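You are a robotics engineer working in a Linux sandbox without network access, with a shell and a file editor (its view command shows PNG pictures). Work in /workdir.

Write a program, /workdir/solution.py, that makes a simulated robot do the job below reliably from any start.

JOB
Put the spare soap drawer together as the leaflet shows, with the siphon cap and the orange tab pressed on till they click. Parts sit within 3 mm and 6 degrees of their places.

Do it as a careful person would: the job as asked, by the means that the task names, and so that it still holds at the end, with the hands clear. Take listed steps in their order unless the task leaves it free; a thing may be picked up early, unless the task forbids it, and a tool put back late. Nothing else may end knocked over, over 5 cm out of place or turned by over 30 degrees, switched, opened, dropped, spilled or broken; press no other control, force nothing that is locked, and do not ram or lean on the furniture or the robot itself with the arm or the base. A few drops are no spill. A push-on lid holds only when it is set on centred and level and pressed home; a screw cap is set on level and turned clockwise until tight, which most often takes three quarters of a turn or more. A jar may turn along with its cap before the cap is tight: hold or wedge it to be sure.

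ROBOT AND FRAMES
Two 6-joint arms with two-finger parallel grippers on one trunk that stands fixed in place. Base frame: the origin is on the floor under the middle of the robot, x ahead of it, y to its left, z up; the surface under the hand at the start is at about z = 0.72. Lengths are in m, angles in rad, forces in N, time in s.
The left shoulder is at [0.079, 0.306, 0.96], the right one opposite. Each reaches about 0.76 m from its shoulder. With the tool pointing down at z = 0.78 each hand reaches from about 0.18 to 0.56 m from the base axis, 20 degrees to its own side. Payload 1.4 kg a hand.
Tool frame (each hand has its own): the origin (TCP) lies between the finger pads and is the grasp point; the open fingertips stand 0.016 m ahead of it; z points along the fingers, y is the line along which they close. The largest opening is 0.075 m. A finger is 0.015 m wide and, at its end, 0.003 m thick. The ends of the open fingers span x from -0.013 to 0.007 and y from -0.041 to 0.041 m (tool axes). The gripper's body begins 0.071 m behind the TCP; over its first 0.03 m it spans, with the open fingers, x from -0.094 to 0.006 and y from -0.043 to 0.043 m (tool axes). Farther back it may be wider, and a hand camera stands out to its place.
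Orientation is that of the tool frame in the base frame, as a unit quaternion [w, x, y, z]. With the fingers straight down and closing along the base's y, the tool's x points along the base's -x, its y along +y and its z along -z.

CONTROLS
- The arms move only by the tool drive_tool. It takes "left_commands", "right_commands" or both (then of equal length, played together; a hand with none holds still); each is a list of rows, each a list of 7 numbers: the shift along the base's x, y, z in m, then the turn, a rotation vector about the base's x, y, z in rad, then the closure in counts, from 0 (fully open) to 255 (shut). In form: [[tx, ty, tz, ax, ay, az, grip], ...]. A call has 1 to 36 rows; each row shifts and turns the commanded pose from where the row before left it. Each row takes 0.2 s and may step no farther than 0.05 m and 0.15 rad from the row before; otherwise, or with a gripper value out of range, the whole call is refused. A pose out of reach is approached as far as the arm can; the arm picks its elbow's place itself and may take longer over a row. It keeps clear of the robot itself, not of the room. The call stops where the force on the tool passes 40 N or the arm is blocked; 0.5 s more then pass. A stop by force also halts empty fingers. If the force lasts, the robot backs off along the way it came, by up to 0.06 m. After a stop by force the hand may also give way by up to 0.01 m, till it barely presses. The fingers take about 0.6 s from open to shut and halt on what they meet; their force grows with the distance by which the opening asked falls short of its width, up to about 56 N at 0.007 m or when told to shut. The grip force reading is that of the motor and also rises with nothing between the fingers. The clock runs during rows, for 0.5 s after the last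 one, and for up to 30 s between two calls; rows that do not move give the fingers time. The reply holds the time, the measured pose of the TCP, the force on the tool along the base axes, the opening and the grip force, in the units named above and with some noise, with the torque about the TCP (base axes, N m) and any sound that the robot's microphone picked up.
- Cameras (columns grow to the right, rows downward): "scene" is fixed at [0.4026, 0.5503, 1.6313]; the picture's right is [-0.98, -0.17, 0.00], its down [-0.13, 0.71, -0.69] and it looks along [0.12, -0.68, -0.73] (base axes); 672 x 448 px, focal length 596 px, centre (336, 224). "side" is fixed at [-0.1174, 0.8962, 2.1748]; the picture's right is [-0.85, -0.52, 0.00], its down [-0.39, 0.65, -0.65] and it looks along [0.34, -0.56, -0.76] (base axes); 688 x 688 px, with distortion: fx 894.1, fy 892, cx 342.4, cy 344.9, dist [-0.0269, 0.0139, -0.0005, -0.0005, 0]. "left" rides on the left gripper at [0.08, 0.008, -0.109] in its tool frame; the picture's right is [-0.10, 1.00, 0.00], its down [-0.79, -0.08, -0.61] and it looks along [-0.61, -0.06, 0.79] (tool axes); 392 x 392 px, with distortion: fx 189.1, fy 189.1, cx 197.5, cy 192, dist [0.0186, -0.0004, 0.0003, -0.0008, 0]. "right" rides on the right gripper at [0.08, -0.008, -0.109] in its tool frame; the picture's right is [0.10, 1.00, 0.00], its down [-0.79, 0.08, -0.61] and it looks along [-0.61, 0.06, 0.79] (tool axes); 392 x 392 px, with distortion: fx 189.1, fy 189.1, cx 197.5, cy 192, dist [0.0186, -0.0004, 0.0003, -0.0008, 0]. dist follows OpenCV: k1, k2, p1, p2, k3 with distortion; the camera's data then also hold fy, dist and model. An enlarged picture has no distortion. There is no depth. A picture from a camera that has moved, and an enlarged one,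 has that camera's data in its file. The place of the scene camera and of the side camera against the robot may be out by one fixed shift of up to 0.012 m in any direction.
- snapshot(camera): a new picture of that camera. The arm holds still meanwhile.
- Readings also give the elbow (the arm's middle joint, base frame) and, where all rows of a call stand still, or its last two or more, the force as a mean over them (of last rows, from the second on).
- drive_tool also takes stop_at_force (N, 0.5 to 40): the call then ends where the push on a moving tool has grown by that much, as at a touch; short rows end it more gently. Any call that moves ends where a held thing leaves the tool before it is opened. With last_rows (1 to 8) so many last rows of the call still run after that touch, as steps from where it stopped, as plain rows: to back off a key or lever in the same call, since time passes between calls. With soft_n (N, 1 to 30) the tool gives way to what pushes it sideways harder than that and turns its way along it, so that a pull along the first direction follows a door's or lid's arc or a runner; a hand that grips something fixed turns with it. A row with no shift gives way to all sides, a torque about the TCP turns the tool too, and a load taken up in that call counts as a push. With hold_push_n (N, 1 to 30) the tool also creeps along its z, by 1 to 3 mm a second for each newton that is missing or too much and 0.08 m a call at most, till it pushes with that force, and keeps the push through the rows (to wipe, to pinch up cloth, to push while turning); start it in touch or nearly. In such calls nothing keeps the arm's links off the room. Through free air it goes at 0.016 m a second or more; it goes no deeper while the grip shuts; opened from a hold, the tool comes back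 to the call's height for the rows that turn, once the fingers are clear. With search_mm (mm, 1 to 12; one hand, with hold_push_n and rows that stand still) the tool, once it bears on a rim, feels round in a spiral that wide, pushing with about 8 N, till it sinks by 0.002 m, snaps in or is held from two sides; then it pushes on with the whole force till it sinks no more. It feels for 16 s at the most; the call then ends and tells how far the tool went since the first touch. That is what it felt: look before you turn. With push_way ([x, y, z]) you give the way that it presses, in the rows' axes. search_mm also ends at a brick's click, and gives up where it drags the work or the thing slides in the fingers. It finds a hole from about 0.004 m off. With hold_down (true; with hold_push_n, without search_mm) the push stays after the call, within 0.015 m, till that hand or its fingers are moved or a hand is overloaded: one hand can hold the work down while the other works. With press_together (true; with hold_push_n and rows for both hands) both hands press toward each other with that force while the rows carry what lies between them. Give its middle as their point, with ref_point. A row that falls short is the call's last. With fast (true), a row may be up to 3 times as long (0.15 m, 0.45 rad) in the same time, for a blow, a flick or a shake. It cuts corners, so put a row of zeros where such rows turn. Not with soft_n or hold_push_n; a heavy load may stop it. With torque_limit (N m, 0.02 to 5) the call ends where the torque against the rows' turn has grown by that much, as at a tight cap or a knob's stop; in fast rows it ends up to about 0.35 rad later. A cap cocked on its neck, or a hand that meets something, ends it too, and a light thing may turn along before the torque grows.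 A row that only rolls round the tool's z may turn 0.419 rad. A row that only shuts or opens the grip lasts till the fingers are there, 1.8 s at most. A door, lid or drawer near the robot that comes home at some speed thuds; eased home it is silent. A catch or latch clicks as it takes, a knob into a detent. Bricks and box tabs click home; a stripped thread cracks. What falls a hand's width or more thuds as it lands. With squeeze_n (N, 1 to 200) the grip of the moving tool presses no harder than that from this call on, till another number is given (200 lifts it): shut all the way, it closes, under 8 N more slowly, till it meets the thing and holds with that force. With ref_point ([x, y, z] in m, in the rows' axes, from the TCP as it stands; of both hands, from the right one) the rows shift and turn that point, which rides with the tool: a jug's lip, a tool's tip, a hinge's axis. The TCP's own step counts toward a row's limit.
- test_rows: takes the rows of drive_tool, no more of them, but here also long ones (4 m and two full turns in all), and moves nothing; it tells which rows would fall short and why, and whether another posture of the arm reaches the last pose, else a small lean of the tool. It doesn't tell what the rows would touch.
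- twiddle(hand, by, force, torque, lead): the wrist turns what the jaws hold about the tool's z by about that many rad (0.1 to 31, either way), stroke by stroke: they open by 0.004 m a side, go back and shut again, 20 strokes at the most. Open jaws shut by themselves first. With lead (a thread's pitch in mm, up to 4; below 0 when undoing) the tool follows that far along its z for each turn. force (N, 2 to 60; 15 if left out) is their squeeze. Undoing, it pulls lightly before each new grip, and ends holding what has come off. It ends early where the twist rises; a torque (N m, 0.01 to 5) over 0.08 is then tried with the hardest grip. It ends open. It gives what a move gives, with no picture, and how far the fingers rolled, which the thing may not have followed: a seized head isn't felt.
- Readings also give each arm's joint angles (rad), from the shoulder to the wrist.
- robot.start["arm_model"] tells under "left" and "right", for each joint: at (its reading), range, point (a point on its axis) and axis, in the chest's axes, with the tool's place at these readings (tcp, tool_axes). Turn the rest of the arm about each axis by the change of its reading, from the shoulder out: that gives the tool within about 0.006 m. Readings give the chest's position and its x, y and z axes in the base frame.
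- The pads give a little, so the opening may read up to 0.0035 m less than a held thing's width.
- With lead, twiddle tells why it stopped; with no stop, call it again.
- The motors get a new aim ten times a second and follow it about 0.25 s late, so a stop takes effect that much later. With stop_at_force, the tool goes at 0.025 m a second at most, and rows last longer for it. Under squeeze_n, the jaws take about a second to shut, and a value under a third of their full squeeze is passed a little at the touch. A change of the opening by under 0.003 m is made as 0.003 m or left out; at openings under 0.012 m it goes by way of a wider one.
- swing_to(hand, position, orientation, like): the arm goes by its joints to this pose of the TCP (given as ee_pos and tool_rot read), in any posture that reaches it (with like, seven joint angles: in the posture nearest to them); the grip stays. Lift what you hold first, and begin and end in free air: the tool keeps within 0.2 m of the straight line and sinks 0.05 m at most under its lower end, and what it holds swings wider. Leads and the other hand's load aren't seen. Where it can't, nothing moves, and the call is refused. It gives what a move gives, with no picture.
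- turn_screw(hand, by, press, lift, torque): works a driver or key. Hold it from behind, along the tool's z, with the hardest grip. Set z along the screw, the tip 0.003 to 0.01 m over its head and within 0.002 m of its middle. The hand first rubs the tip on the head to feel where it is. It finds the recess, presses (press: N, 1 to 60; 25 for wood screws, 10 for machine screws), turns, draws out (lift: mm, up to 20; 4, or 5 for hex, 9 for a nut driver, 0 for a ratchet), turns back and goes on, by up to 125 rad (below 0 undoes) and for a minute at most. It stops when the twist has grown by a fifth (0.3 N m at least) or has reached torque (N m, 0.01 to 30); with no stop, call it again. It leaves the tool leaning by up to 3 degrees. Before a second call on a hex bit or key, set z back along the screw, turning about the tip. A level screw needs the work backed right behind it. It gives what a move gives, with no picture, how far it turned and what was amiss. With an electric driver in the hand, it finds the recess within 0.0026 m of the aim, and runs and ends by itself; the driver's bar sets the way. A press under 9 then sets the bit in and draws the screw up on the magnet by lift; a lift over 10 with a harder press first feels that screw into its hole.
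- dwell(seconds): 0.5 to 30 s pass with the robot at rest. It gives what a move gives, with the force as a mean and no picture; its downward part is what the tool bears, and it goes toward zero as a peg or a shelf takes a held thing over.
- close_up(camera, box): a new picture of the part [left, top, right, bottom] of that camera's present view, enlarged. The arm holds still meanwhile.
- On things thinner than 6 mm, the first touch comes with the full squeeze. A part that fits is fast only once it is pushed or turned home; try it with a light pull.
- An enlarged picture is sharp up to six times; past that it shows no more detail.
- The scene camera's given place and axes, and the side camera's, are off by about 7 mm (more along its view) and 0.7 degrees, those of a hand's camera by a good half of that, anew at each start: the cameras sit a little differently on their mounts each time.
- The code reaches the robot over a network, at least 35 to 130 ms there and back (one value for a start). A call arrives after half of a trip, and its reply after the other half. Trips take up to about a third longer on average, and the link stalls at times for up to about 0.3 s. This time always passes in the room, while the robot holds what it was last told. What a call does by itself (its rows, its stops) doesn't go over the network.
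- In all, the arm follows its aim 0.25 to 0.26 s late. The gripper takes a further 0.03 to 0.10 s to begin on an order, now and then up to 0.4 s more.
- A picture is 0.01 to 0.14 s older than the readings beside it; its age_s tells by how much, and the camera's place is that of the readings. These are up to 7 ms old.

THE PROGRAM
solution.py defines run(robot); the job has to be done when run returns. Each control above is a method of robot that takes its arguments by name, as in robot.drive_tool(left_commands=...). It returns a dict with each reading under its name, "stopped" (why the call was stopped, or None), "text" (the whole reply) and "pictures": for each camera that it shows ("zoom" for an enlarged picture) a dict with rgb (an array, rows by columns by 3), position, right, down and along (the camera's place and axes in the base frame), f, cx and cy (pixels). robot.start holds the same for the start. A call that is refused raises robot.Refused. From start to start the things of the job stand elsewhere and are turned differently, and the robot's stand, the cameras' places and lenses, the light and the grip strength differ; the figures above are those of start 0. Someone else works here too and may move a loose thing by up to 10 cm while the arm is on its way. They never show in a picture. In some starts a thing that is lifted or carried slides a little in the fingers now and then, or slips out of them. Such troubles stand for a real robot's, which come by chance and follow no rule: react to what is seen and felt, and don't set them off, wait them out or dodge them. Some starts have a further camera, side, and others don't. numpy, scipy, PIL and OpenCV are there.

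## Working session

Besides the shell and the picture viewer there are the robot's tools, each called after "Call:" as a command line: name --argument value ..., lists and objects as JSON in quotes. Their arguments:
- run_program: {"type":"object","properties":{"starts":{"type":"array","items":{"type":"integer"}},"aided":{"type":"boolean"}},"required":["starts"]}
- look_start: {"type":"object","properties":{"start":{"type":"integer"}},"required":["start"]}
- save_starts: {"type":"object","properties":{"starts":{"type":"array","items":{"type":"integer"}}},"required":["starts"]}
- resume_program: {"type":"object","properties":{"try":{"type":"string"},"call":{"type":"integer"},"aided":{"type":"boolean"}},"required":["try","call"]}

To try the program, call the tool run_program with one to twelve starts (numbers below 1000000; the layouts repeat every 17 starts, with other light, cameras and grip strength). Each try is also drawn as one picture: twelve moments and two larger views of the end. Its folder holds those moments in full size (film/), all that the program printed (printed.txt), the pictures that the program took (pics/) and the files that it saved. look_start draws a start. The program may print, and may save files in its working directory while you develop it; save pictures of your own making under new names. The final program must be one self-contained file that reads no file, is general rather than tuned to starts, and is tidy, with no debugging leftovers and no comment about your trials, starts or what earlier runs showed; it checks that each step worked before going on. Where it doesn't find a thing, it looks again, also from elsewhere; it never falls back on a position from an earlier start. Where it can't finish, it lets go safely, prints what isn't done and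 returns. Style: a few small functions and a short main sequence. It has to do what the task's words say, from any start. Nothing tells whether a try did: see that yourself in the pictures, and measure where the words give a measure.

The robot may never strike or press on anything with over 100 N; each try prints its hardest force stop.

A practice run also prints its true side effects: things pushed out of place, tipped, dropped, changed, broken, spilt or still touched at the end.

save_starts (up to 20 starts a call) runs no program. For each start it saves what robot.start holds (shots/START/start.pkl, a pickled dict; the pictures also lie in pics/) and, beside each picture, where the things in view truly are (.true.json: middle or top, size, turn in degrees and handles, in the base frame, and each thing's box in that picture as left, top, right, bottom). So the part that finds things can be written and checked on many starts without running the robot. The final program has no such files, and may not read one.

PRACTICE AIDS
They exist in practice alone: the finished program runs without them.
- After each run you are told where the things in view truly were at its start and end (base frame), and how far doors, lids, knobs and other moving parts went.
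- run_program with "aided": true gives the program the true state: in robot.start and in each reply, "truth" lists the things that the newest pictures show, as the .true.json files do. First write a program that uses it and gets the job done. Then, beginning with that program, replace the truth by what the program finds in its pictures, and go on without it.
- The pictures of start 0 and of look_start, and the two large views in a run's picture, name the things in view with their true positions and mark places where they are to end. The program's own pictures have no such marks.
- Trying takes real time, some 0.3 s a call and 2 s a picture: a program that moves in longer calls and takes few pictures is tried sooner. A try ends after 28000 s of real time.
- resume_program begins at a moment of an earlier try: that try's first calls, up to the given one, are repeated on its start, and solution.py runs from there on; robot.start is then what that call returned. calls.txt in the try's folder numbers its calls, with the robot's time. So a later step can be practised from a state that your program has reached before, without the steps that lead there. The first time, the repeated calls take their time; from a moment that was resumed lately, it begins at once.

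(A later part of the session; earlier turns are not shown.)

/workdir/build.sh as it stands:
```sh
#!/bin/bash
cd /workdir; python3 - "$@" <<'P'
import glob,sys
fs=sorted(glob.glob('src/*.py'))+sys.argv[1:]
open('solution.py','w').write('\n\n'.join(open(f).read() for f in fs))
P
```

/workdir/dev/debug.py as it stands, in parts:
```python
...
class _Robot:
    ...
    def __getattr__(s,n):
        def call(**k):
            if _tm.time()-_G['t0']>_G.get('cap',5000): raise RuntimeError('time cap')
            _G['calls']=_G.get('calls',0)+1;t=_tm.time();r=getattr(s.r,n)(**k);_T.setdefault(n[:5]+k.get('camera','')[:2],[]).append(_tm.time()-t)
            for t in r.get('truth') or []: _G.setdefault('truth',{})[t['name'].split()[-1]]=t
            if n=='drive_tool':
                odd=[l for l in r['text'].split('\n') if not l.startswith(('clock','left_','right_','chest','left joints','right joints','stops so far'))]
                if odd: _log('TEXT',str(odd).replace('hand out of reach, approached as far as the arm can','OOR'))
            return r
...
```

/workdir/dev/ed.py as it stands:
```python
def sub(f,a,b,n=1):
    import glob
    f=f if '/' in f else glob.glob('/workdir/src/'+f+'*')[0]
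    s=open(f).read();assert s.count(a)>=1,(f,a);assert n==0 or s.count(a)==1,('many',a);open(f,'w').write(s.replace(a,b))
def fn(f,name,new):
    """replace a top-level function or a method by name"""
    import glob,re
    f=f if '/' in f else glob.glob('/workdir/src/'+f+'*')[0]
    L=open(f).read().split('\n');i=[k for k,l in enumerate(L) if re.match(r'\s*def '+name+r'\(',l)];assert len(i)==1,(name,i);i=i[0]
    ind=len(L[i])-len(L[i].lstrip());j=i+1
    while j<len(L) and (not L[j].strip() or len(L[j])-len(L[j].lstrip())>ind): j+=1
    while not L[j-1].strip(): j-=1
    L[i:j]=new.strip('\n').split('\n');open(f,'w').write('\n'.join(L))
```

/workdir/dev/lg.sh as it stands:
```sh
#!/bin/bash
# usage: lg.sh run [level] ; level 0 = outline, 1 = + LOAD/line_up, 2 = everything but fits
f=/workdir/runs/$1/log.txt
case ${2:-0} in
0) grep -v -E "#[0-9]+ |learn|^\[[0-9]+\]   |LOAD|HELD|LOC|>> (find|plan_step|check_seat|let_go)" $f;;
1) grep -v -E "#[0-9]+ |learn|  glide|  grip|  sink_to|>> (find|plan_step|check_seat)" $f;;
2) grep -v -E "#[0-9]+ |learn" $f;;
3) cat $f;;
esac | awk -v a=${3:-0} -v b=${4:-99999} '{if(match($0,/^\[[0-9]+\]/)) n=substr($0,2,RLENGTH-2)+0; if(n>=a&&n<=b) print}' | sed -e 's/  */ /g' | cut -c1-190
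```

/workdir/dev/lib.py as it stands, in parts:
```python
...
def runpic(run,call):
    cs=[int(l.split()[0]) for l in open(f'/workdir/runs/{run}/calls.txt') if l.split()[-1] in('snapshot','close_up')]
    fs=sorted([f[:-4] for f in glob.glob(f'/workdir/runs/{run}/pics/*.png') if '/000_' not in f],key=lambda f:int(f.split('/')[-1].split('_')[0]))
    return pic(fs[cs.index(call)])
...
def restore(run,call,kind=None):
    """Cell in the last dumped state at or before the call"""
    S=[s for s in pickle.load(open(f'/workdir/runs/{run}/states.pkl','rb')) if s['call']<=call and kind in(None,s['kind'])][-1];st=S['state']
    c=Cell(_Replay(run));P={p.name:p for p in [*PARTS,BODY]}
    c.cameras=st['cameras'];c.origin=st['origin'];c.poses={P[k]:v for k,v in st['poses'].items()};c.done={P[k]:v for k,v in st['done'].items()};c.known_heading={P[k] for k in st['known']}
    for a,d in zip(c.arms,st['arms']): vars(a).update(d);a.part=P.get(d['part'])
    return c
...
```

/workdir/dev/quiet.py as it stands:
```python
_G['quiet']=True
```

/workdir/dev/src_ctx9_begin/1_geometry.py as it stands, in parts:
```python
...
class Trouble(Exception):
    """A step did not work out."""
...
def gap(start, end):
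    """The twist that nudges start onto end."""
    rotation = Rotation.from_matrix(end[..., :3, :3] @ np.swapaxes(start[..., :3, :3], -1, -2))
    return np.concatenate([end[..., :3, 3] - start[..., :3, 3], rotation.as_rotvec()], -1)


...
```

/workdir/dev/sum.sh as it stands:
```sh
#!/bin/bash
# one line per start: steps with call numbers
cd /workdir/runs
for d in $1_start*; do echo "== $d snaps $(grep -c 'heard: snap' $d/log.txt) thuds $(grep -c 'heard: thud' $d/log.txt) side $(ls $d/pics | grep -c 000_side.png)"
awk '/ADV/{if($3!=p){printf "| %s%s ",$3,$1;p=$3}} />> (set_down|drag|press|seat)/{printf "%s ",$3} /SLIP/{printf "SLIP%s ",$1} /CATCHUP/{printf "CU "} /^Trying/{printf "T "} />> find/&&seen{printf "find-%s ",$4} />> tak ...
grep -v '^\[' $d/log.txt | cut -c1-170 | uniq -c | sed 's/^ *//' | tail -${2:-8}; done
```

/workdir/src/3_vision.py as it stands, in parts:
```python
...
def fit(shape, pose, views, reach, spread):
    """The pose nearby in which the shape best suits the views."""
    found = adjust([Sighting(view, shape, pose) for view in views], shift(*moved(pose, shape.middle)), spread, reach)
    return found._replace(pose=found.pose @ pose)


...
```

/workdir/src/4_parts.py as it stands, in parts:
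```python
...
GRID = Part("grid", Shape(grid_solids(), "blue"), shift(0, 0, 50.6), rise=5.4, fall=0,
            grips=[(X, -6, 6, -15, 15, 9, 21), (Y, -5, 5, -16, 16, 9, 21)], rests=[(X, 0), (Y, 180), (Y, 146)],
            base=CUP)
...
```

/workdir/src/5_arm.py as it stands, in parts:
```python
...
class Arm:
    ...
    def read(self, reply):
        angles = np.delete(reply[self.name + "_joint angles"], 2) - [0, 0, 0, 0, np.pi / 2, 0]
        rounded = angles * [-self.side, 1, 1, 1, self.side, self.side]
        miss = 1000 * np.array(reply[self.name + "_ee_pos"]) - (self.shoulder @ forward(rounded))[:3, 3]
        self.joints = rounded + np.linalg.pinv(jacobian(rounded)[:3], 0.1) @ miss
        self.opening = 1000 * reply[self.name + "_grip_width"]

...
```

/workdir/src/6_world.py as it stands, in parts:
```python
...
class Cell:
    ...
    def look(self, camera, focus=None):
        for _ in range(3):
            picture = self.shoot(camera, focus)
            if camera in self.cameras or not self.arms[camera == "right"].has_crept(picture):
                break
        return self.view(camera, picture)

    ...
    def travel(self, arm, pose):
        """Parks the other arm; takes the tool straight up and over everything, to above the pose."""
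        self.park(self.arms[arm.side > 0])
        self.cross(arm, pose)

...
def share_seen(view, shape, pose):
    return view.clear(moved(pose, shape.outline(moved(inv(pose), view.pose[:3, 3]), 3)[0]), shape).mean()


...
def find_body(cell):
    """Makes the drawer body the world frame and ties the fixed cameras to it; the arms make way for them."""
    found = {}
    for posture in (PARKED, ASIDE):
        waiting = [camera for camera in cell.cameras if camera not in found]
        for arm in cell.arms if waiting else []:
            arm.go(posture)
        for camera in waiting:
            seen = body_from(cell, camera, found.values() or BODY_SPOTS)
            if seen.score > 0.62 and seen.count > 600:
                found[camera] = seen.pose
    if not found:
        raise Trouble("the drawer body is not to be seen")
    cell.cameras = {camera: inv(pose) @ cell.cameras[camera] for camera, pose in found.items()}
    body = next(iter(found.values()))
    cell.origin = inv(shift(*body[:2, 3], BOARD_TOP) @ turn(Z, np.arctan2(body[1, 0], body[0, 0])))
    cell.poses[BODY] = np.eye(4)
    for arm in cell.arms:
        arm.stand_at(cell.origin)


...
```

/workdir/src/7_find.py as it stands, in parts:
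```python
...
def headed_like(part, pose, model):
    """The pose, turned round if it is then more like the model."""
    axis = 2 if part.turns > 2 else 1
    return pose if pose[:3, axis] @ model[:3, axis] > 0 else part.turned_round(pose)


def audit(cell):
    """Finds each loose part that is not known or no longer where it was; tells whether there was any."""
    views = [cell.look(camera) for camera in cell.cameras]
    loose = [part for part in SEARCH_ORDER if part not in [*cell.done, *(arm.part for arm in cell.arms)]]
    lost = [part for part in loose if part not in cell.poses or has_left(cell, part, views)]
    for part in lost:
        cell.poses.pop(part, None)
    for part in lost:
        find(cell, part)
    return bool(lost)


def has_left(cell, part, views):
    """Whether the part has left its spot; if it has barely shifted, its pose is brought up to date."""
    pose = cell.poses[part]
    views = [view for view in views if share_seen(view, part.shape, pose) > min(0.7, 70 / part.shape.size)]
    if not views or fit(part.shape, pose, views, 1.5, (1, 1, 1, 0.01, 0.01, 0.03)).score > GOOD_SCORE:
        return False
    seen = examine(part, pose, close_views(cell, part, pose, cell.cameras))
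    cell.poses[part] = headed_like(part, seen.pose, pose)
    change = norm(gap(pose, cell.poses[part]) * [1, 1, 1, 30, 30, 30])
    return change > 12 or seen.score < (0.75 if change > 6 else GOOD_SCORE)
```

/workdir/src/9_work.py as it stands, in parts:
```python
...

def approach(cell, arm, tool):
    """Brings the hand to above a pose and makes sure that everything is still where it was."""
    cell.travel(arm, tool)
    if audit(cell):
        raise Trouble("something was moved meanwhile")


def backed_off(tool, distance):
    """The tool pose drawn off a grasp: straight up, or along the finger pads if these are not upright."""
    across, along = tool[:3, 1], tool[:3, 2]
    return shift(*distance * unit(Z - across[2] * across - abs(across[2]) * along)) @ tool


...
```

```bash
cd /workdir && grep -n "TEXT" runs/041_start409/log.txt | cut -c1-220 | head; grep -c . runs/041_start409/log.txt; grep -i -B8 -A6 "stopped" runs/041_start409/log.txt | cut -c1-170 | head -40
```

```text
616:[442] TEXT ['heard: snap']
652:[464] TEXT ['stopped in row 5 (right hand): the held thing left the tool; the commanded pose is now the measured one']
749:[529] TEXT ['stopped in row 5 (right hand): the held thing left the tool; the commanded pose is now the measured one']
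859:[609] TEXT ['heard: snap', 'stopped in row 13 (right hand): the force on the tool passed its limit at 40 N (the readings are from after the stop); the commanded pose is now the measured one']
998
[458]   glide calls 1 by [  1.    2.1 -23.2] miss [-0.2 -1.3  0.1 -0.1 -0.   0.3]
[459]   glide calls 1 by [ 0.3  1.3 -7.1] miss [-0.7 -1.3  0.1 -0.1  0.1  0. ]
[459]   sink_to calls 0 by -0.1 short 0.1
[460] #376 sight search grid 0.90 288 [-0.6 -0.1 -0.3 -0.   0.   4. ]
[461]   grip calls 1 0 ->11.0
[462]   glide calls 1 by [ 0.  0. 25.] miss [ 0.1 -2.6 -2.9 -0.3  0.1 -0.1]
[463] HELD f377 0.90/0.89/0.89 0.90 270 [ 0.1  0.  -0.  -0.   0.  -0.1] open 11.0 
[463] >> seat right
[464] TEXT ['stopped in row 5 (right hand): the held thing left the tool; the commanded pose is now the measured one']
[464] SLIP grid [ 372.13 -166.59   40.68]
Trying again: the part slipped out of the fingers.
[464] ADV grid t=2146
[466] #378 has_left fit body 0.86 2414 [ 0.1 -0.1  0.  -0.  -0.1 -0. ]
[466] #379 has_left fit tab 0.71 224 [ 0.2  0.1  0.3 -0.   0.1 -0.2]
[466] #380 has_left fit panel 0.79 867 [ 0.2 -0.3 -0.2  0.  -0.1  0.1]
--
[523]   glide calls 1 by [  0.1   0.5 -21.7] miss [ 1.2  1.8  0.9  0.1 -0.1 -0.2]
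[524]   glide calls 1 by [-1.2 -1.8 -7.9] miss [-0.7  0.2 -0.2 -0.1 -0.1 -0.2]
[524]   sink_to calls 0 by 0.2 short -0.2
[525] #428 sight search tab 0.91 52 [ 0.4  1.3 -0.1 -0.3  0.3  7.8]
[526]   grip calls 1 0 ->27.2
[527]   glide calls 1 by [ 0.  0. 25.] miss [ 0.3 -0.9 -2.8 -0.5 -0.  -0. ]
[528] HELD f429 0.88/0.88/0.88 0.88 44 [ 0.  -0.1  0.2 -0.1  0.1  0. ] open 27.2 
[528] >> seat right
[529] TEXT ['stopped in row 5 (right hand): the held thing left the tool; the commanded pose is now the measured one']
[529] SLIP tab [ 279.36 -187.01   31.39]
Trying again: the part slipped out of the fingers.
[529] ADV tab t=2370
[531] #430 has_left fit body 0.86 2410 [ 0.1 -0.1  0.  -0.  -0.1 -0. ]
[531] #431 has_left fit panel 0.80 867 [ 0.1 -0.3 -0.2  0.  -0.1  0.1]
[531] >> find tab
--
[599] #487 locate search fingers 0.63 350 [ 3.  -2.8 -5.2  0.1 -0.1  0.3]
[599] learn right [-0.3 -0.2  0.1  0.1 -0.1 -0.1]
[599] LOC f488 0.73/0.73/0.73 0.73 1561 [-0.3  0.1 -0.1  0.1  0.2 -0. ]
[599]   sink_to calls 0 by 5.0 short -5.0
[601]   line_up calls 2 miss 0.73 h 4.7 q [0.51 1.24 0.79 0.2  0.14 1.48]
[604]   sink_to calls 3 by -8.7 short 5.5
[606]   bear calls 2 6 moved [-0.5 -0.1 -2.4  0.   0.1 -0. ]
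[608]   bear calls 2 12 moved [-1.4  0.4  0.2  0.1 -0.   0. ]
```

```bash
cd /workdir && python3 - <<'E'
exec(open('dev/ed.py').read())
sub('6','seen.count > 600','seen.count > 450')
sub('7','''    """Finds each loose part that is not known or no longer where it was; tells whether there was any."""''','''    """Finds each loose part that is not known or seems no longer to be where it was, and lists them."""''')
sub('7','    return bool(lost)','    return lost')
sub('7','''    change = norm(gap(pose, cell.poses[part]) * [1, 1, 1, 30, 30, 30])
''','''    change = displacement(part, pose, seen.pose)
''')
sub('7','''def audit(cell):''','''def displacement(part, before, after):
    """How far a part has shifted or turned, in mm."""
    return norm(gap(before, headed_like(part, after, before)) * [1, 1, 1, 30, 30, 30])


def audit(cell):''')
fn('9','approach','''
def approach(cell, arm, tool):
    """Brings the hand to above a pose and makes sure that everything is still where it was."""
    cell.travel(arm, tool)
    before = dict(cell.poses)
    sought = audit(cell)
    if any(part not in before or displacement(part, before[part], cell.poses[part]) > 6 for part in sought):
        raise Trouble("something was moved meanwhile")
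    if sought:
        cell.poses.update({part: before[part] for part in sought})
        cell.travel(arm, tool)
''')
E
python3 - <<'E'
exec(open('/workdir/dev/lib.py').read())
run='041_start411';c=restore(run,250,'adv')
ks=iter((251,252,253));c.shoot=lambda cam,focus=None:runpic(run,next(ks))
V=[c.look(k) for k in c.cameras];print([share_seen(v,GRID.shape,c.poses[GRID]) for v in V],fit(GRID.shape,c.poses[GRID],V[1:],1.5,(1,1,1,.01,.01,.03))[1:],has_left(c,GRID,V))
E
./build.sh dev/debug.py dev/quiet.py; python3 -c "print([(s,s%17) for s in range(412,424)])"
```

```text
[np.float64(0.0), np.float64(0.4961832061068702)] (np.float32(0.62559414), 194) False
[(412, 4), (413, 5), (414, 6), (415, 7), (416, 8), (417, 9), (418, 10), (419, 11), (420, 12), (421, 13), (422, 14), (423, 15)]
```

Call:
run_program --starts '[403,405,411,412,413,414,415,416,609,602,309,607]' --aided true

```text
start 403: the program ran to its end; ended at 1105 s after 511 calls; force stops 0; side effects: none; picture: runs/042_start403/film.png
truly, at the start (base frame, m): liquid gate middle [0.366, 0.251, 0.759], turned 3.0 degrees; powder sieve middle [0.327, 0.352, 0.76], turned -144.0 degrees; softener cup middle [0.542, -0.142, 0.757], turned 76.0 degrees; softener grid middle [0.524, -0.31, 0.74], turned -162.0 degrees; drawer front panel middle [0.51, 0.352, 0.763], turned 106.0 degrees; siphon cap middle [0.359, -0.04, 0.737], turned 93.0 degrees; release tab middle [0.31, 0.057, 0.734], turned 91.0 degrees; soap drawer board middle [0.487, 0.037, 0.732], turned -87.0 degrees; soap drawer body middle [0.547, 0.04, 0.758], turned -87.0 degrees
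truly, at the end (base frame, m): liquid gate middle [0.563, 0.09, 0.763], turned -87.0 degrees; powder sieve middle [0.616, -0.013, 0.764], turned -87.0 degrees; softener cup middle [0.516, 0.031, 0.761], turned -87.0 degrees; softener grid middle [0.516, 0.031, 0.795], turned -87.0 degrees; drawer front panel middle [0.453, 0.035, 0.765], turned -87.0 degrees; release tab middle [0.608, 0.036, 0.786], turned 93.0 degrees

start 405: the program ran to its end; ended at 2246 s after 1058 calls; force stops 0; side effects: none; picture: runs/042_start405/film.png
truly, at the start (base frame, m): liquid gate middle [0.497, 0.073, 0.759], turned -4.0 degrees; powder sieve middle [0.455, -0.045, 0.76], turned 117.0 degrees; softener cup middle [0.577, -0.447, 0.757], turned -98.0 degrees; softener grid middle [0.594, -0.378, 0.74], turned 86.0 degrees; drawer front panel middle [0.517, 0.219, 0.763], turned -165.0 degrees; siphon cap middle [0.628, -0.323, 0.737], turned 24.0 degrees; release tab middle [0.399, -0.372, 0.734], turned -124.0 degrees
truly, at the end (base frame, m): liquid gate middle [0.675, -0.109, 0.763], turned -94.0 degrees; powder sieve middle [0.715, -0.218, 0.764], turned 86.0 degrees; softener cup middle [0.622, -0.162, 0.761], turned -94.0 degrees; softener grid middle [0.623, -0.161, 0.795], turned 86.0 degrees; drawer front panel middle [0.559, -0.151, 0.765], turned -94.0 degrees; release tab middle [0.713, -0.168, 0.786], turned 86.0 degrees

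start 411: the program ran to its end; ended at 1040 s after 477 calls; force stops 0; side effects: none; picture: runs/042_start411/film.png
truly, at the start (base frame, m): liquid gate middle [0.34, 0.218, 0.759], turned 3.0 degrees; powder sieve middle [0.275, 0.325, 0.76], turned -174.0 degrees; softener cup middle [0.429, -0.156, 0.757], turned 32.0 degrees; softener grid middle [0.323, -0.338, 0.736], turned 96.0 degrees; drawer front panel middle [0.471, 0.258, 0.763], turned 78.0 degrees; siphon cap middle [0.44, -0.368, 0.737], turned 20.0 degrees; release tab middle [0.33, -0.089, 0.736], turned 159.0 degrees; soap drawer board middle [0.46, 0.004, 0.732], turned -87.0 degrees; soap drawer body middle [0.52, 0.007, 0.758], turned -87.0 degrees
truly, at the end (base frame, m): liquid gate middle [0.537, 0.057, 0.763], turned -87.0 degrees; powder sieve middle [0.589, -0.046, 0.764], turned -87.0 degrees; softener cup middle [0.49, -0.002, 0.761], turned -87.0 degrees; softener grid middle [0.49, -0.002, 0.795], turned -87.0 degrees; drawer front panel middle [0.427, 0.002, 0.765], turned -87.0 degrees; release tab middle [0.582, 0.003, 0.786], turned -87.0 degrees

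start 412: the program ran to its end; ended at 1082 s after 507 calls; force stops 0; side effects: none; picture: runs/042_start412/film.png
truly, at the start (base frame, m): liquid gate middle [0.347, 0.318, 0.759], turned 9.0 degrees; powder sieve middle [0.295, 0.393, 0.76], turned -63.0 degrees; softener cup middle [0.554, -0.282, 0.757], turned -163.0 degrees; softener grid middle [0.438, -0.281, 0.74], turned 136.0 degrees; drawer front panel middle [0.525, 0.363, 0.763], turned 82.0 degrees; siphon cap middle [0.594, -0.164, 0.737], turned -7.0 degrees; release tab middle [0.537, -0.031, 0.736], turned 36.0 degrees; soap drawer board middle [0.489, 0.117, 0.732], turned -81.0 degrees; soap drawer body middle [0.548, 0.126, 0.758], turned -81.0 degrees
truly, at the end (base frame, m): liquid gate middle [0.56, 0.178, 0.763], turned -81.0 degrees; powder sieve middle [0.622, 0.08, 0.764], turned 99.0 degrees; softener cup middle [0.519, 0.114, 0.761], turned -81.0 degrees; softener grid middle [0.519, 0.114, 0.795], turned 99.0 degrees; drawer front panel middle [0.456, 0.112, 0.765], turned -82.0 degrees; release tab middle [0.61, 0.129, 0.786], turned 99.0 degrees; soap drawer board middle [0.489, 0.117, 0.732], turned -81.0 degrees; soap drawer body middle [0.548, 0.126, 0.758], turned -81.0 degrees

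start 413: the program ran to its end; ended at 1502 s after 673 calls; force stops 0; side effects: none; picture: runs/042_start413/film.png
truly, at the start (base frame, m): liquid gate middle [0.459, 0.148, 0.759], turned 13.0 degrees; powder sieve middle [0.506, 0.03, 0.76], turned -54.0 degrees; softener cup middle [0.454, -0.053, 0.757], turned -169.0 degrees; softener grid middle [0.541, -0.409, 0.74], turned 154.0 degrees; drawer front panel middle [0.542, 0.238, 0.763], turned -77.0 degrees; siphon cap middle [0.743, -0.269, 0.737], turned 51.0 degrees; release tab middle [0.617, -0.16, 0.736], turned 64.0 degrees
truly, at the end (base frame, m): liquid gate middle [0.672, 0.023, 0.764], turned 104.0 degrees; powder sieve middle [0.742, -0.068, 0.765], turned -76.0 degrees; softener cup middle [0.637, -0.044, 0.762], turned -76.0 degrees; softener grid middle [0.637, -0.043, 0.796], turned 104.0 degrees; drawer front panel middle [0.573, -0.051, 0.767], turned -76.0 degrees; release tab middle [0.726, -0.022, 0.786], turned -76.0 degrees

start 414: the program ran to its end; ended at 1209 s after 559 calls; force stops 0; side effects: none; picture: runs/042_start414/film.png
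truly, at the start (base frame, m): liquid gate middle [0.387, 0.181, 0.759], turned -7.0 degrees; powder sieve middle [0.539, 0.091, 0.76], turned -51.0 degrees; softener cup middle [0.43, -0.404, 0.757], turned -36.0 degrees; softener grid middle [0.262, -0.397, 0.74], turned -174.0 degrees; drawer front panel middle [0.566, 0.231, 0.763], turned 102.0 degrees; siphon cap middle [0.374, -0.14, 0.737], turned -40.0 degrees; release tab middle [0.287, -0.07, 0.734], turned 66.0 degrees; soap drawer board middle [0.468, -0.052, 0.732], turned -97.0 degrees; soap drawer body middle [0.528, -0.059, 0.758], turned -97.0 degrees
truly, at the end (base frame, m): liquid gate middle [0.554, -0.013, 0.763], turned -97.0 degrees; powder sieve middle [0.586, -0.124, 0.764], turned -98.0 degrees; softener cup middle [0.497, -0.063, 0.761], turned -97.0 degrees; softener grid middle [0.496, -0.063, 0.795], turned -97.0 degrees; drawer front panel middle [0.435, -0.048, 0.765], turned -97.0 degrees; release tab middle [0.588, -0.074, 0.786], turned -97.0 degrees; soap drawer board middle [0.468, -0.052, 0.732], turned -97.0 degrees

start 415: the program ran to its end; ended at 1465 s after 666 calls; force stops 0; side effects: none; picture: runs/042_start415/film.png
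truly, at the start (base frame, m): liquid gate middle [0.413, 0.263, 0.759], turned 9.0 degrees; powder sieve middle [0.452, 0.143, 0.76], turned 84.0 degrees; softener cup middle [0.522, -0.299, 0.757], turned -148.0 degrees; softener grid middle [0.438, -0.06, 0.74], turned -142.0 degrees; drawer front panel middle [0.583, 0.273, 0.763], turned -106.0 degrees; siphon cap middle [0.466, 0.034, 0.737], turned -160.0 degrees; release tab middle [0.593, -0.19, 0.736], turned 52.0 degrees; soap drawer board middle [0.557, 0.064, 0.732], turned -81.0 degrees; soap drawer body middle [0.617, 0.074, 0.758], turned -81.0 degrees
truly, at the end (base frame, m): liquid gate middle [0.628, 0.127, 0.763], turned 100.0 degrees; powder sieve middle [0.691, 0.031, 0.764], turned -80.0 degrees; softener cup middle [0.588, 0.063, 0.761], turned -80.0 degrees; softener grid middle [0.588, 0.063, 0.795], turned -80.0 degrees; drawer front panel middle [0.525, 0.059, 0.765], turned -80.0 degrees; release tab middle [0.678, 0.078, 0.786], turned 100.0 degrees

start 416: the program ran to its end; ended at 1385 s after 645 calls; force stops 0; side effects: none; picture: runs/042_start416/film.png
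truly, at the start (base frame, m): liquid gate middle [0.46, 0.171, 0.759], turned -5.0 degrees; powder sieve middle [0.635, 0.273, 0.76], turned -141.0 degrees; softener cup middle [0.452, -0.299, 0.757], turned 118.0 degrees; softener grid middle [0.553, -0.339, 0.74], turned -14.0 degrees; drawer front panel middle [0.647, 0.144, 0.763], turned 177.0 degrees; siphon cap middle [0.372, -0.458, 0.737], turned -104.0 degrees; release tab middle [0.426, -0.071, 0.736], turned -20.0 degrees
truly, at the end (base frame, m): liquid gate middle [0.635, -0.014, 0.763], turned -94.0 degrees; powder sieve middle [0.673, -0.122, 0.764], turned -94.0 degrees; softener cup middle [0.581, -0.066, 0.761], turned -94.0 degrees; softener grid middle [0.581, -0.066, 0.795], turned -94.0 degrees; drawer front panel middle [0.519, -0.054, 0.765], turned -94.0 degrees; release tab middle [0.673, -0.072, 0.786], turned -94.0 degrees

start 609: the program ran to its end; ended at 1135 s after 493 calls; force stops 0; side effects: none; picture: runs/042_start609/film.png
truly, at the start (base frame, m): liquid gate middle [0.497, 0.073, 0.759], turned -4.0 degrees; powder sieve middle [0.455, -0.045, 0.76], turned 117.0 degrees; softener cup middle [0.577, -0.447, 0.757], turned -98.0 degrees; softener grid middle [0.594, -0.378, 0.74], turned 86.0 degrees; drawer front panel middle [0.517, 0.219, 0.763], turned -165.0 degrees; siphon cap middle [0.628, -0.323, 0.737], turned 24.0 degrees; release tab middle [0.399, -0.372, 0.734], turned -124.0 degrees
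truly, at the end (base frame, m): liquid gate middle [0.675, -0.11, 0.763], turned -94.0 degrees; powder sieve middle [0.715, -0.219, 0.764], turned 86.0 degrees; softener cup middle [0.622, -0.163, 0.761], turned -94.0 degrees; softener grid middle [0.621, -0.162, 0.795], turned 86.0 degrees; drawer front panel middle [0.559, -0.153, 0.765], turned -94.0 degrees; siphon cap middle [0.637, -0.164, 0.762], turned -132.0 degrees; release tab middle [0.713, -0.169, 0.786], turned -94.0 degrees

start 602: the program ran to its end; ended at 1333 s after 565 calls; force stops 0; side effects: none; picture: runs/042_start602/film.png
truly, at the start (base frame, m): liquid gate middle [0.413, 0.263, 0.759], turned 9.0 degrees; powder sieve middle [0.452, 0.143, 0.76], turned 84.0 degrees; softener cup middle [0.522, -0.299, 0.757], turned -148.0 degrees; softener grid middle [0.438, -0.06, 0.74], turned -142.0 degrees; drawer front panel middle [0.584, 0.273, 0.763], turned -106.0 degrees; siphon cap middle [0.466, 0.034, 0.737], turned -160.0 degrees; release tab middle [0.593, -0.191, 0.736], turned 52.0 degrees
truly, at the end (base frame, m): liquid gate middle [0.619, 0.122, 0.764], turned 99.0 degrees; powder sieve middle [0.682, 0.025, 0.765], turned 99.0 degrees; softener cup middle [0.579, 0.059, 0.762], turned -81.0 degrees; softener grid middle [0.579, 0.059, 0.796], turned -81.0 degrees; drawer front panel middle [0.515, 0.056, 0.767], turned -81.0 degrees; release tab middle [0.67, 0.073, 0.786], turned 99.0 degrees

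start 309: the program ran to its end; ended at 1099 s after 507 calls; force stops 0; side effects: none; picture: runs/042_start309/film.png
truly, at the start (base frame, m): liquid gate middle [0.339, 0.218, 0.759], turned 3.0 degrees; powder sieve middle [0.275, 0.325, 0.76], turned -174.0 degrees; softener cup middle [0.429, -0.156, 0.757], turned 32.0 degrees; softener grid middle [0.323, -0.337, 0.736], turned 96.0 degrees; drawer front panel middle [0.471, 0.258, 0.763], turned 78.0 degrees; siphon cap middle [0.44, -0.368, 0.737], turned 20.0 degrees; release tab middle [0.33, -0.089, 0.736], turned 159.0 degrees; soap drawer board middle [0.46, 0.004, 0.732], turned -87.0 degrees; soap drawer body middle [0.52, 0.007, 0.758], turned -87.0 degrees
truly, at the end (base frame, m): liquid gate middle [0.538, 0.057, 0.763], turned 93.0 degrees; powder sieve middle [0.589, -0.046, 0.764], turned -87.0 degrees; softener cup middle [0.49, -0.001, 0.761], turned -87.0 degrees; softener grid middle [0.49, -0.001, 0.795], turned -88.0 degrees; drawer front panel middle [0.427, 0.003, 0.765], turned -87.0 degrees; release tab middle [0.582, 0.003, 0.786], turned -87.0 degrees

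start 607: the program ran to its end; ended at 1463 s after 683 calls; force stops 0; side effects: none; picture: runs/042_start607/film.png
truly, at the start (base frame, m): liquid gate middle [0.366, 0.251, 0.759], turned 3.0 degrees; powder sieve middle [0.327, 0.352, 0.76], turned -144.0 degrees; softener cup middle [0.542, -0.141, 0.757], turned 76.0 degrees; softener grid middle [0.524, -0.31, 0.74], turned -162.0 degrees; drawer front panel middle [0.51, 0.352, 0.763], turned 106.0 degrees; siphon cap middle [0.359, -0.04, 0.737], turned 93.0 degrees; release tab middle [0.31, 0.057, 0.734], turned 91.0 degrees; soap drawer board middle [0.487, 0.037, 0.732], turned -87.0 degrees; soap drawer body middle [0.547, 0.04, 0.758], turned -87.0 degrees
truly, at the end (base frame, m): liquid gate middle [0.564, 0.091, 0.763], turned -87.0 degrees; powder sieve middle [0.616, -0.013, 0.764], turned -87.0 degrees; softener cup middle [0.517, 0.032, 0.761], turned -87.0 degrees; softener grid middle [0.516, 0.032, 0.795], turned -87.0 degrees; drawer front panel middle [0.454, 0.035, 0.765], turned -87.0 degrees; release tab middle [0.608, 0.036, 0.786], turned 93.0 degrees
```

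```bash
cd /workdir; dev/sum.sh 042 | grep -v "^1 real"; grep -c "find_body refine\|body_from refine" runs/042*/log.txt | tr '\n' ' '
```

```text
== 042_start309 snaps 2 thuds 0 side 1
| gate[37] seat CU | sieve[140] set_down seat | cup[218] seat | cap[267] seat press | grid[337] seat | tab[378] seat CU press | panel[455] seat 
== 042_start403 snaps 2 thuds 0 side 1
| gate[42] seat | sieve[119] seat | cup[160] set_down seat | cap[231] seat press | grid[301] seat | tab[352] seat CU CU press | panel[453] seat 
== 042_start405 snaps 2 thuds 0 side 1
| gate[35] find-tab T seat | sieve[134] SLIP[154] T find-sieve seat | cup[202] seat | cap[255] set_down seat press | grid[355] seat | tab[415] set_down seat T set_down seat CU press T find-tab T find-tab T find-tab set_down seat T find-tab set_down SLIP[874] T find-tab seat press CU | panel[960] set_down seat 
1 Trying again: something was moved meanwhile.
1 Trying again: the part slipped out of the fingers.
1 Trying again: the tab does not go in.
1 Trying again: the tab is not to be seen at its place.
2 Trying again: no hand gets the tab to its place.
1 Trying again: the tab is not to be seen at its place.
1 Trying again: the part slipped out of the fingers.
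== 042_start411 snaps 2 thuds 0 side 1
CU | gate[38] seat | sieve[113] set_down seat | cup[187] seat CU | cap[243] seat press | grid[316] seat | tab[358] seat press | panel[431] seat 
== 042_start412 snaps 2 thuds 0 side 1
| gate[34] seat | sieve[107] seat CU | cup[154] seat | cap[202] set_down seat press | grid[315] seat | tab[361] seat press | panel[446] seat 
== 042_start413 snaps 2 thuds 0 side 1
| gate[36] seat | sieve[118] set_down drag find-drawer set_down seat CU CU | cup[266] seat | cap[321] set_down seat press CU | grid[437] seat | tab[479] CU set_down seat CU CU press | panel[580] drag find-drawer seat 
== 042_start414 snaps 2 thuds 0 side 1
| gate[35] seat | sieve[111] seat | cup[164] seat CU | cap[244] seat press | grid[321] seat | tab[364] seat press | panel[466] set_down seat 
== 042_start415 snaps 2 thuds 0 side 1
| gate[42] seat | sieve[125] drag find-drawer set_down set_down drag find-drawer seat | cup[296] seat | cap[336] seat press | grid[412] seat | tab[466] seat CU press CU | panel[541] drag find-drawer set_down seat 
== 042_start416 snaps 2 thuds 0 side 1
| gate[35] seat | sieve[160] set_down CU seat | cup[238] set_down seat | cap[331] seat press | grid[423] seat | tab[472] seat press | panel[553] set_down seat 
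== 042_start602 snaps 2 thuds 0 side 1
| gate[44] seat | sieve[112] drag find-drawer seat | cup[192] seat | cap[234] set_down seat press | grid[345] seat CU | tab[391] seat press | panel[459] drag find-drawer set_down seat 
== 042_start607 snaps 2 thuds 0 side 1
| gate[34] seat CU CU | sieve[180] seat | cup[222] set_down seat | cap[324] seat press | grid[404] seat | tab[463] seat CU CU CU press | panel[625] seat 
== 042_start609 snaps 2 thuds 0 side 1
| gate[42] seat | sieve[98] seat | cup[142] seat | cap[194] set_down seat press | grid[308] seat | tab[354] seat CU press | panel[418] set_down seat 
runs/042_start309/log.txt:2 runs/042_start403/log.txt:3 runs/042_start405/log.txt:2 runs/042_start411/log.txt:2 runs/042_start412/log.txt:2 runs/042_start413/log.txt:2 runs/042_start414/log.txt:2 runs/042_start415/log.txt:3 runs/042_start416/log.txt:2 runs/042_start602/log.txt:3 runs/042_start607/log.txt:2 runs/042_start609/log.txt:3 
```

```bash
cd /workdir && dev/lg.sh 042_start405 1 415 960 | grep -vE "HELD|LOC|line_up|>> (take|let_go)" | cut -c1-130
```

```text
[415] << check_seat grid MISFIT [-0.6 0.2 0.6 -0.1 -0.1 -0.1]
[415] ADV tab t=1954
[417] << plan_step right tilt 25 w 28.0 cost 7.8 [ 287.78 -206.63 19. ] q [-0.33 1.08 1.29 1.1 0.18 -0.12]
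[433] >> set_down right
[445] ADV tab t=2067
[447] << plan_step right tilt 39 w 28.0 cost 2.1 None q [-0.67 1.15 1.23 1.13 0.5 -0.82]
[461] >> seat right
[466] LOAD tab vs entry [-2.2 -4.1 21.7 0. 0.1 -0.1]
[478] LOAD tab vs entry [-0.9 0.4 5. 0.2 0. -0.3]
[483] bear calls 2 3 moved [-1. 0.1 1. 0. 0.4 0.1]
[487] LOAD tab vs entry [-2.7 1.4 1.8 -1.2 0.9 -0.3]
[495] LOAD tab vs entry [-0.1 2.1 3.8 2.1 0.2 0.5]
[500] LOAD tab vs entry [ 0. 1.8 6.8 0.1 -0.4 0.4]
[505] bear calls 2 3 moved [-2.4 0.2 1.2 0.3 0.7 -0.1]
[509] LOAD tab vs entry [-1.3 3.6 1.3 0.9 0.4 0.3]
[514] LOAD tab vs entry [ 0. 1.2 3.9 0. -0.1 0.1]
[519] bear calls 2 3 moved [ 0. 1. 1.2 0.3 0.5 -0.3]
[523] LOAD tab vs entry [-1.8 4.9 1. 0.9 0.6 -0.2]
[533] LOAD tab vs entry [-0.3 2.5 6.3 0.6 -0.2 0.4]
[538] bear calls 2 3 moved [ 0.1 1.4 0.9 0.4 0.6 -0.2]
[542] LOAD tab vs entry [-0.8 4.1 0.8 0.7 0.4 0.2]
[547] LOAD tab vs entry [-0.1 1.5 6.1 0.5 0.4 0.1]
[552] bear calls 2 3 moved [-0.3 1.3 1. 0.5 0.4 -0.1]
[556] LOAD tab vs entry [-0.7 4.3 0.8 0.8 0.9 0.1]
[565] LOAD tab vs entry [-0.3 0.8 4.4 0.4 0. 0.2]
[570] bear calls 2 3 moved [-1.3 -0.2 0.6 0.1 0.3 -0.1]
[574] LOAD tab vs entry [-1.8 1.8 1.1 0.6 0.2 0.1]
[582] LOAD tab vs entry [-1.2 -0.1 2.6 -0.4 -0.1 -0.2]
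[591] LOAD tab vs entry [ 0.8 3. -3.3 2.4 0.2 0.4]
Trying again: the tab does not go in.
[593] ADV tab t=2886
[593] >> set_down right
[608] << plan_step right tilt 47 w 28.0 cost 2.6 None q [-0.08 0.89 1.73 -0.35 -0.26 -0.13]
[623] >> seat right
[628] LOAD tab vs entry [ 1.4 -2.9 17.8 -0.5 -0.4 -0.4]
[632] CATCHUP [-1.65 0.24 -0.18] [-0.02 0.07 -0.44 0.08 0. -0. ]
[636] LOAD tab vs entry [-2.1 4.2 14.3 1.4 0.3 -0. ]
[642] LOAD tab vs entry [-1. 0.5 -6. 1.2 -0.4 0.3]
[648] << check_seat tab MISFIT [-0.1 0.5 -1. -1.7 -0.7 -0.6]
[648] ADV tab t=3084
[650] >> press tab
[664] bear calls 2 6 moved [ 0.2 2.4 -0.3 0.9 -0.2 -0.1]
[666] bear calls 2 12 moved [-0.2 3.4 2.2 0.9 0. 0.2]
[668] bear calls 2 18 moved [-0.3 0.1 -3.4 0.3 -0.4 0.5]
[670] bear calls 2 23 moved [ 0. 0.5 -0.7 0.3 -0.5 0.5]
[672] bear calls 2 27 moved [-0.2 0.1 -0.5 0.4 -0.5 0.6]
[674] bear calls 2 30 moved [ 0.1 0.5 1.6 0.2 -0.6 0.5]
Trying again: the tab is not to be seen at its place.
[679] ADV tab t=3244
[705] << find tab [ 4.5 108.09 16.25] err [ 0.75 32.64 -46.75] 181.6
Trying again: no hand gets the tab to its place.
[705] ADV tab t=3336
[726] << find tab [ -8.03 111.59 12.08] err [-11.78 36.15 -50.92] 129.2
Trying again: no hand gets the tab to its place.
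[726] ADV tab t=3419
[747] << find tab [ 3.79 74.07 63.93] err [ 0.04 -1.37 0.93] -0.5
[747] << plan_step right tilt 49 w 28.0 cost 6.7 [ 171.22 -114.62 19. ] q [ 0.3 1.21 0.81 0.26 -0.38 -0.22]
[775] >> set_down right
[787] ADV tab t=3645
[789] << plan_step right tilt 39 w 28.0 cost 2.0 None q [-0.49 1.25 0.99 1.07 0.59 -1.16]
[807] >> seat right
[812] LOAD tab vs entry [ 1.3 -0. 27.6 0.2 0.2 -0.1]
[820] LOAD tab vs entry [-1.2 3.1 1. 1.6 0.5 -0. ]
[826] LOAD tab vs entry [-0.3 -0.4 2.7 0.2 0.1 -0. ]
[831] LOAD tab vs entry [-0.6 1.5 5.8 0. -0. 0.1]
[838] LOAD tab vs entry [ 0.3 -2.5 -7.6 -2.5 -0.7 -0.4]
Trying again: the tab is not to be seen at its place.
[844] ADV tab t=3874
[859] << find tab [ 4.86 60.14 60.64] err [-1.07 1.58 -1.36] 176.4
[859] << plan_step right tilt 52 w 28.0 cost 11.6 [184.65 -68.54 0. ] q [ 0.34 1.2 0.89 0.17 -0.51 -0.15]
[872] >> set_down right
[874] TEXT ['stopped in row 6 (right hand): the held thing left the tool; the commanded pose is now the measured one']
[874] SLIP tab [22.03 50.49 93.99]
Trying again: the part slipped out of the fingers.
[874] ADV tab t=4000
[886] << find tab [24.92 58.22 61.61] err [-0.1 0.33 0.61] -0.0
[886] << plan_step right tilt 53 w 28.0 cost 3.0 None q [ 0.15 1.02 1.29 -0.14 0.06 -0.24]
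[901] >> seat right
[907] LOAD tab vs entry [-1. -0.5 27. 0.1 -0.2 0.3]
[918] LOAD tab vs entry [-1.3 1.2 6. 1.1 0.1 -0.1]
[925] LOAD tab vs entry [ 0.3 0. -6.6 0.1 -0.3 -0.2]
[931] << check_seat tab MISFIT [ 0. -0.1 1.6 -0.2 1.1 0.1]
[931] ADV tab t=4237
[933] >> press tab
[947] bear calls 2 6 moved [-1.8 0.4 0.2 0.3 0.2 0.1]
[949] bear calls 2 12 moved [-0.8 3.8 -0.3 1.3 0.3 0.1]
[951] bear calls 2 18 moved [-0.5 0.3 0.1 0.5 0.1 -0. ]
[952] TEXT ['heard: snap']
[953] bear calls 2 23 moved [-0. 1.9 -0.7 0.9 0.3 -0. ]
[958] CATCHUP [ 1.71 0. -0.21] [ 0.04 -0.1 0.39 -0.02 -0.1 -0. ]
[960] << check_seat tab MISFIT [0.2 0.1 0.5 0.2 0.9 0.3]
[960] ADV panel t=4346
```

```bash
cd /workdir && grep -n "<< find tab" runs/042_start405/log.txt | head -3; awk '/>> find tab/{n++} n==2{print} n==2&&/<< find/{exit}' runs/042_start405/log.txt | cut -c1-110; grep -E "HELD\+|check_seat fit" runs/042_start405/log.txt | awk -F'[][]' '$2==478||$2==591||$2==636||$2==642||$2==648||$2==679||$2==838||$2==844' | cut -c1-100
```

```text
48:[61] << find tab [ 229.93 -242.21   16.49] err [-1.26 -3.75 11.49] 178.3
79:[84] << find tab [ 230.21 -241.88    5.35] err [-0.98 -3.43  0.35] 179.7
1127:[705] << find tab [  4.5  108.09  16.25] err [  0.75  32.64 -46.75] 181.6
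[73] >> find tab
[78] #38 examine search tab 0.55 224 [ 3.   1.2 -3.3  0.4 -1.2 16. ]
[78] #39 examine search tab 0.88 224 [ 2.9  3.   0.6  0.4 -7.5 21.8]
[81] #40 examine search tab 0.65 124 [0.9 1.3 5.3 0.7 0.4 9. ]
[81] #41 examine search tab 0.69 108 [ 0.8  2.6  2.5  2.1 -2.7  8.7]
[82] #42 examine search tab 0.36 124 [-8.4  2.2 -0.4 -0.1 -0.1 22.8]
[82] #43 examine search tab 0.39 112 [-8.2 -8.8  0.1  0.1 -5.9 12.3]
[83] #44 examine search tab 0.52 98 [10.3  1.   5.7 -1.3  0.   6.4]
[83] #45 examine search tab 0.48 98 [10.1 -0.4  0.3 -0.6  0.   6.6]
[84] #46 examine search tab 0.67 66 [  1.    1.1   4.4   0.1   0.  -19.1]
[84] #47 examine search tab 0.67 66 [  1.    1.1   4.4   0.1   0.  -19.1]
[84] #48 examine search tab 0.74 139 [  0.6   2.5   1.8   2.5   4.2 -18.3]
[84] #49 examine search tab 0.74 139 [  0.6   2.5   1.8   2.5   4.2 -18.3]
[84] << find tab [ 230.21 -241.88    5.35] err [-0.98 -3.43  0.35] 179.7
[478] HELD+ f441 0.42/0.72/0.72 0.72 158 [-0.1 -0.1  2.8 -0.  -1.1 -0. ] open 27.1 
[591] HELD+ f563 0.41/0.50/0.50 0.55 170 [ 0.3 -0.2 -5.9  0.4 -0.3  0.5] open 27.1 
[636] HELD+ f599 0.73/0.60/0.63 0.73 166 [ 0.1 -0.2  0.  -0.  -0.  -0. ] open 27.3 
[642] HELD+ f608 0.49/0.44/0.47 0.54 186 [-0.1  0.  -3.7  0.2 -3.8  0.3] open 27.3 
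[648] #614 check_seat fit tab 0.47 259 [ 1.1  0.6 -0.9  3.2 -1.  -1.3]
[648] #615 check_seat fit tab 0.57 247 [-0.1  0.1 -1.  -2.9 -0.3 -0.9]
[679] #630 check_seat fit tab 0.30 223 [-0.8  0.3 -0.5 -0.3 -0.4  1.5]
[679] #631 check_seat fit tab 0.30 282 [-0.6  0.2 -0.2 -0.1  0.7  1.2]
[838] HELD+ f1000 0.50/0.49/0.49 0.57 138 [-0.2  0.1  0.4 -0.3  1.4 -0.5] open 27.5 
[844] #1006 check_seat fit tab 0.46 247 [ 0.2 -0.4 -0.6 -0.1  1.3 -1.7]
[844] #1007 check_seat fit tab 0.42 197 [ 0.6 -0.7 -0.9  0.3  0.9 -1.7]
```

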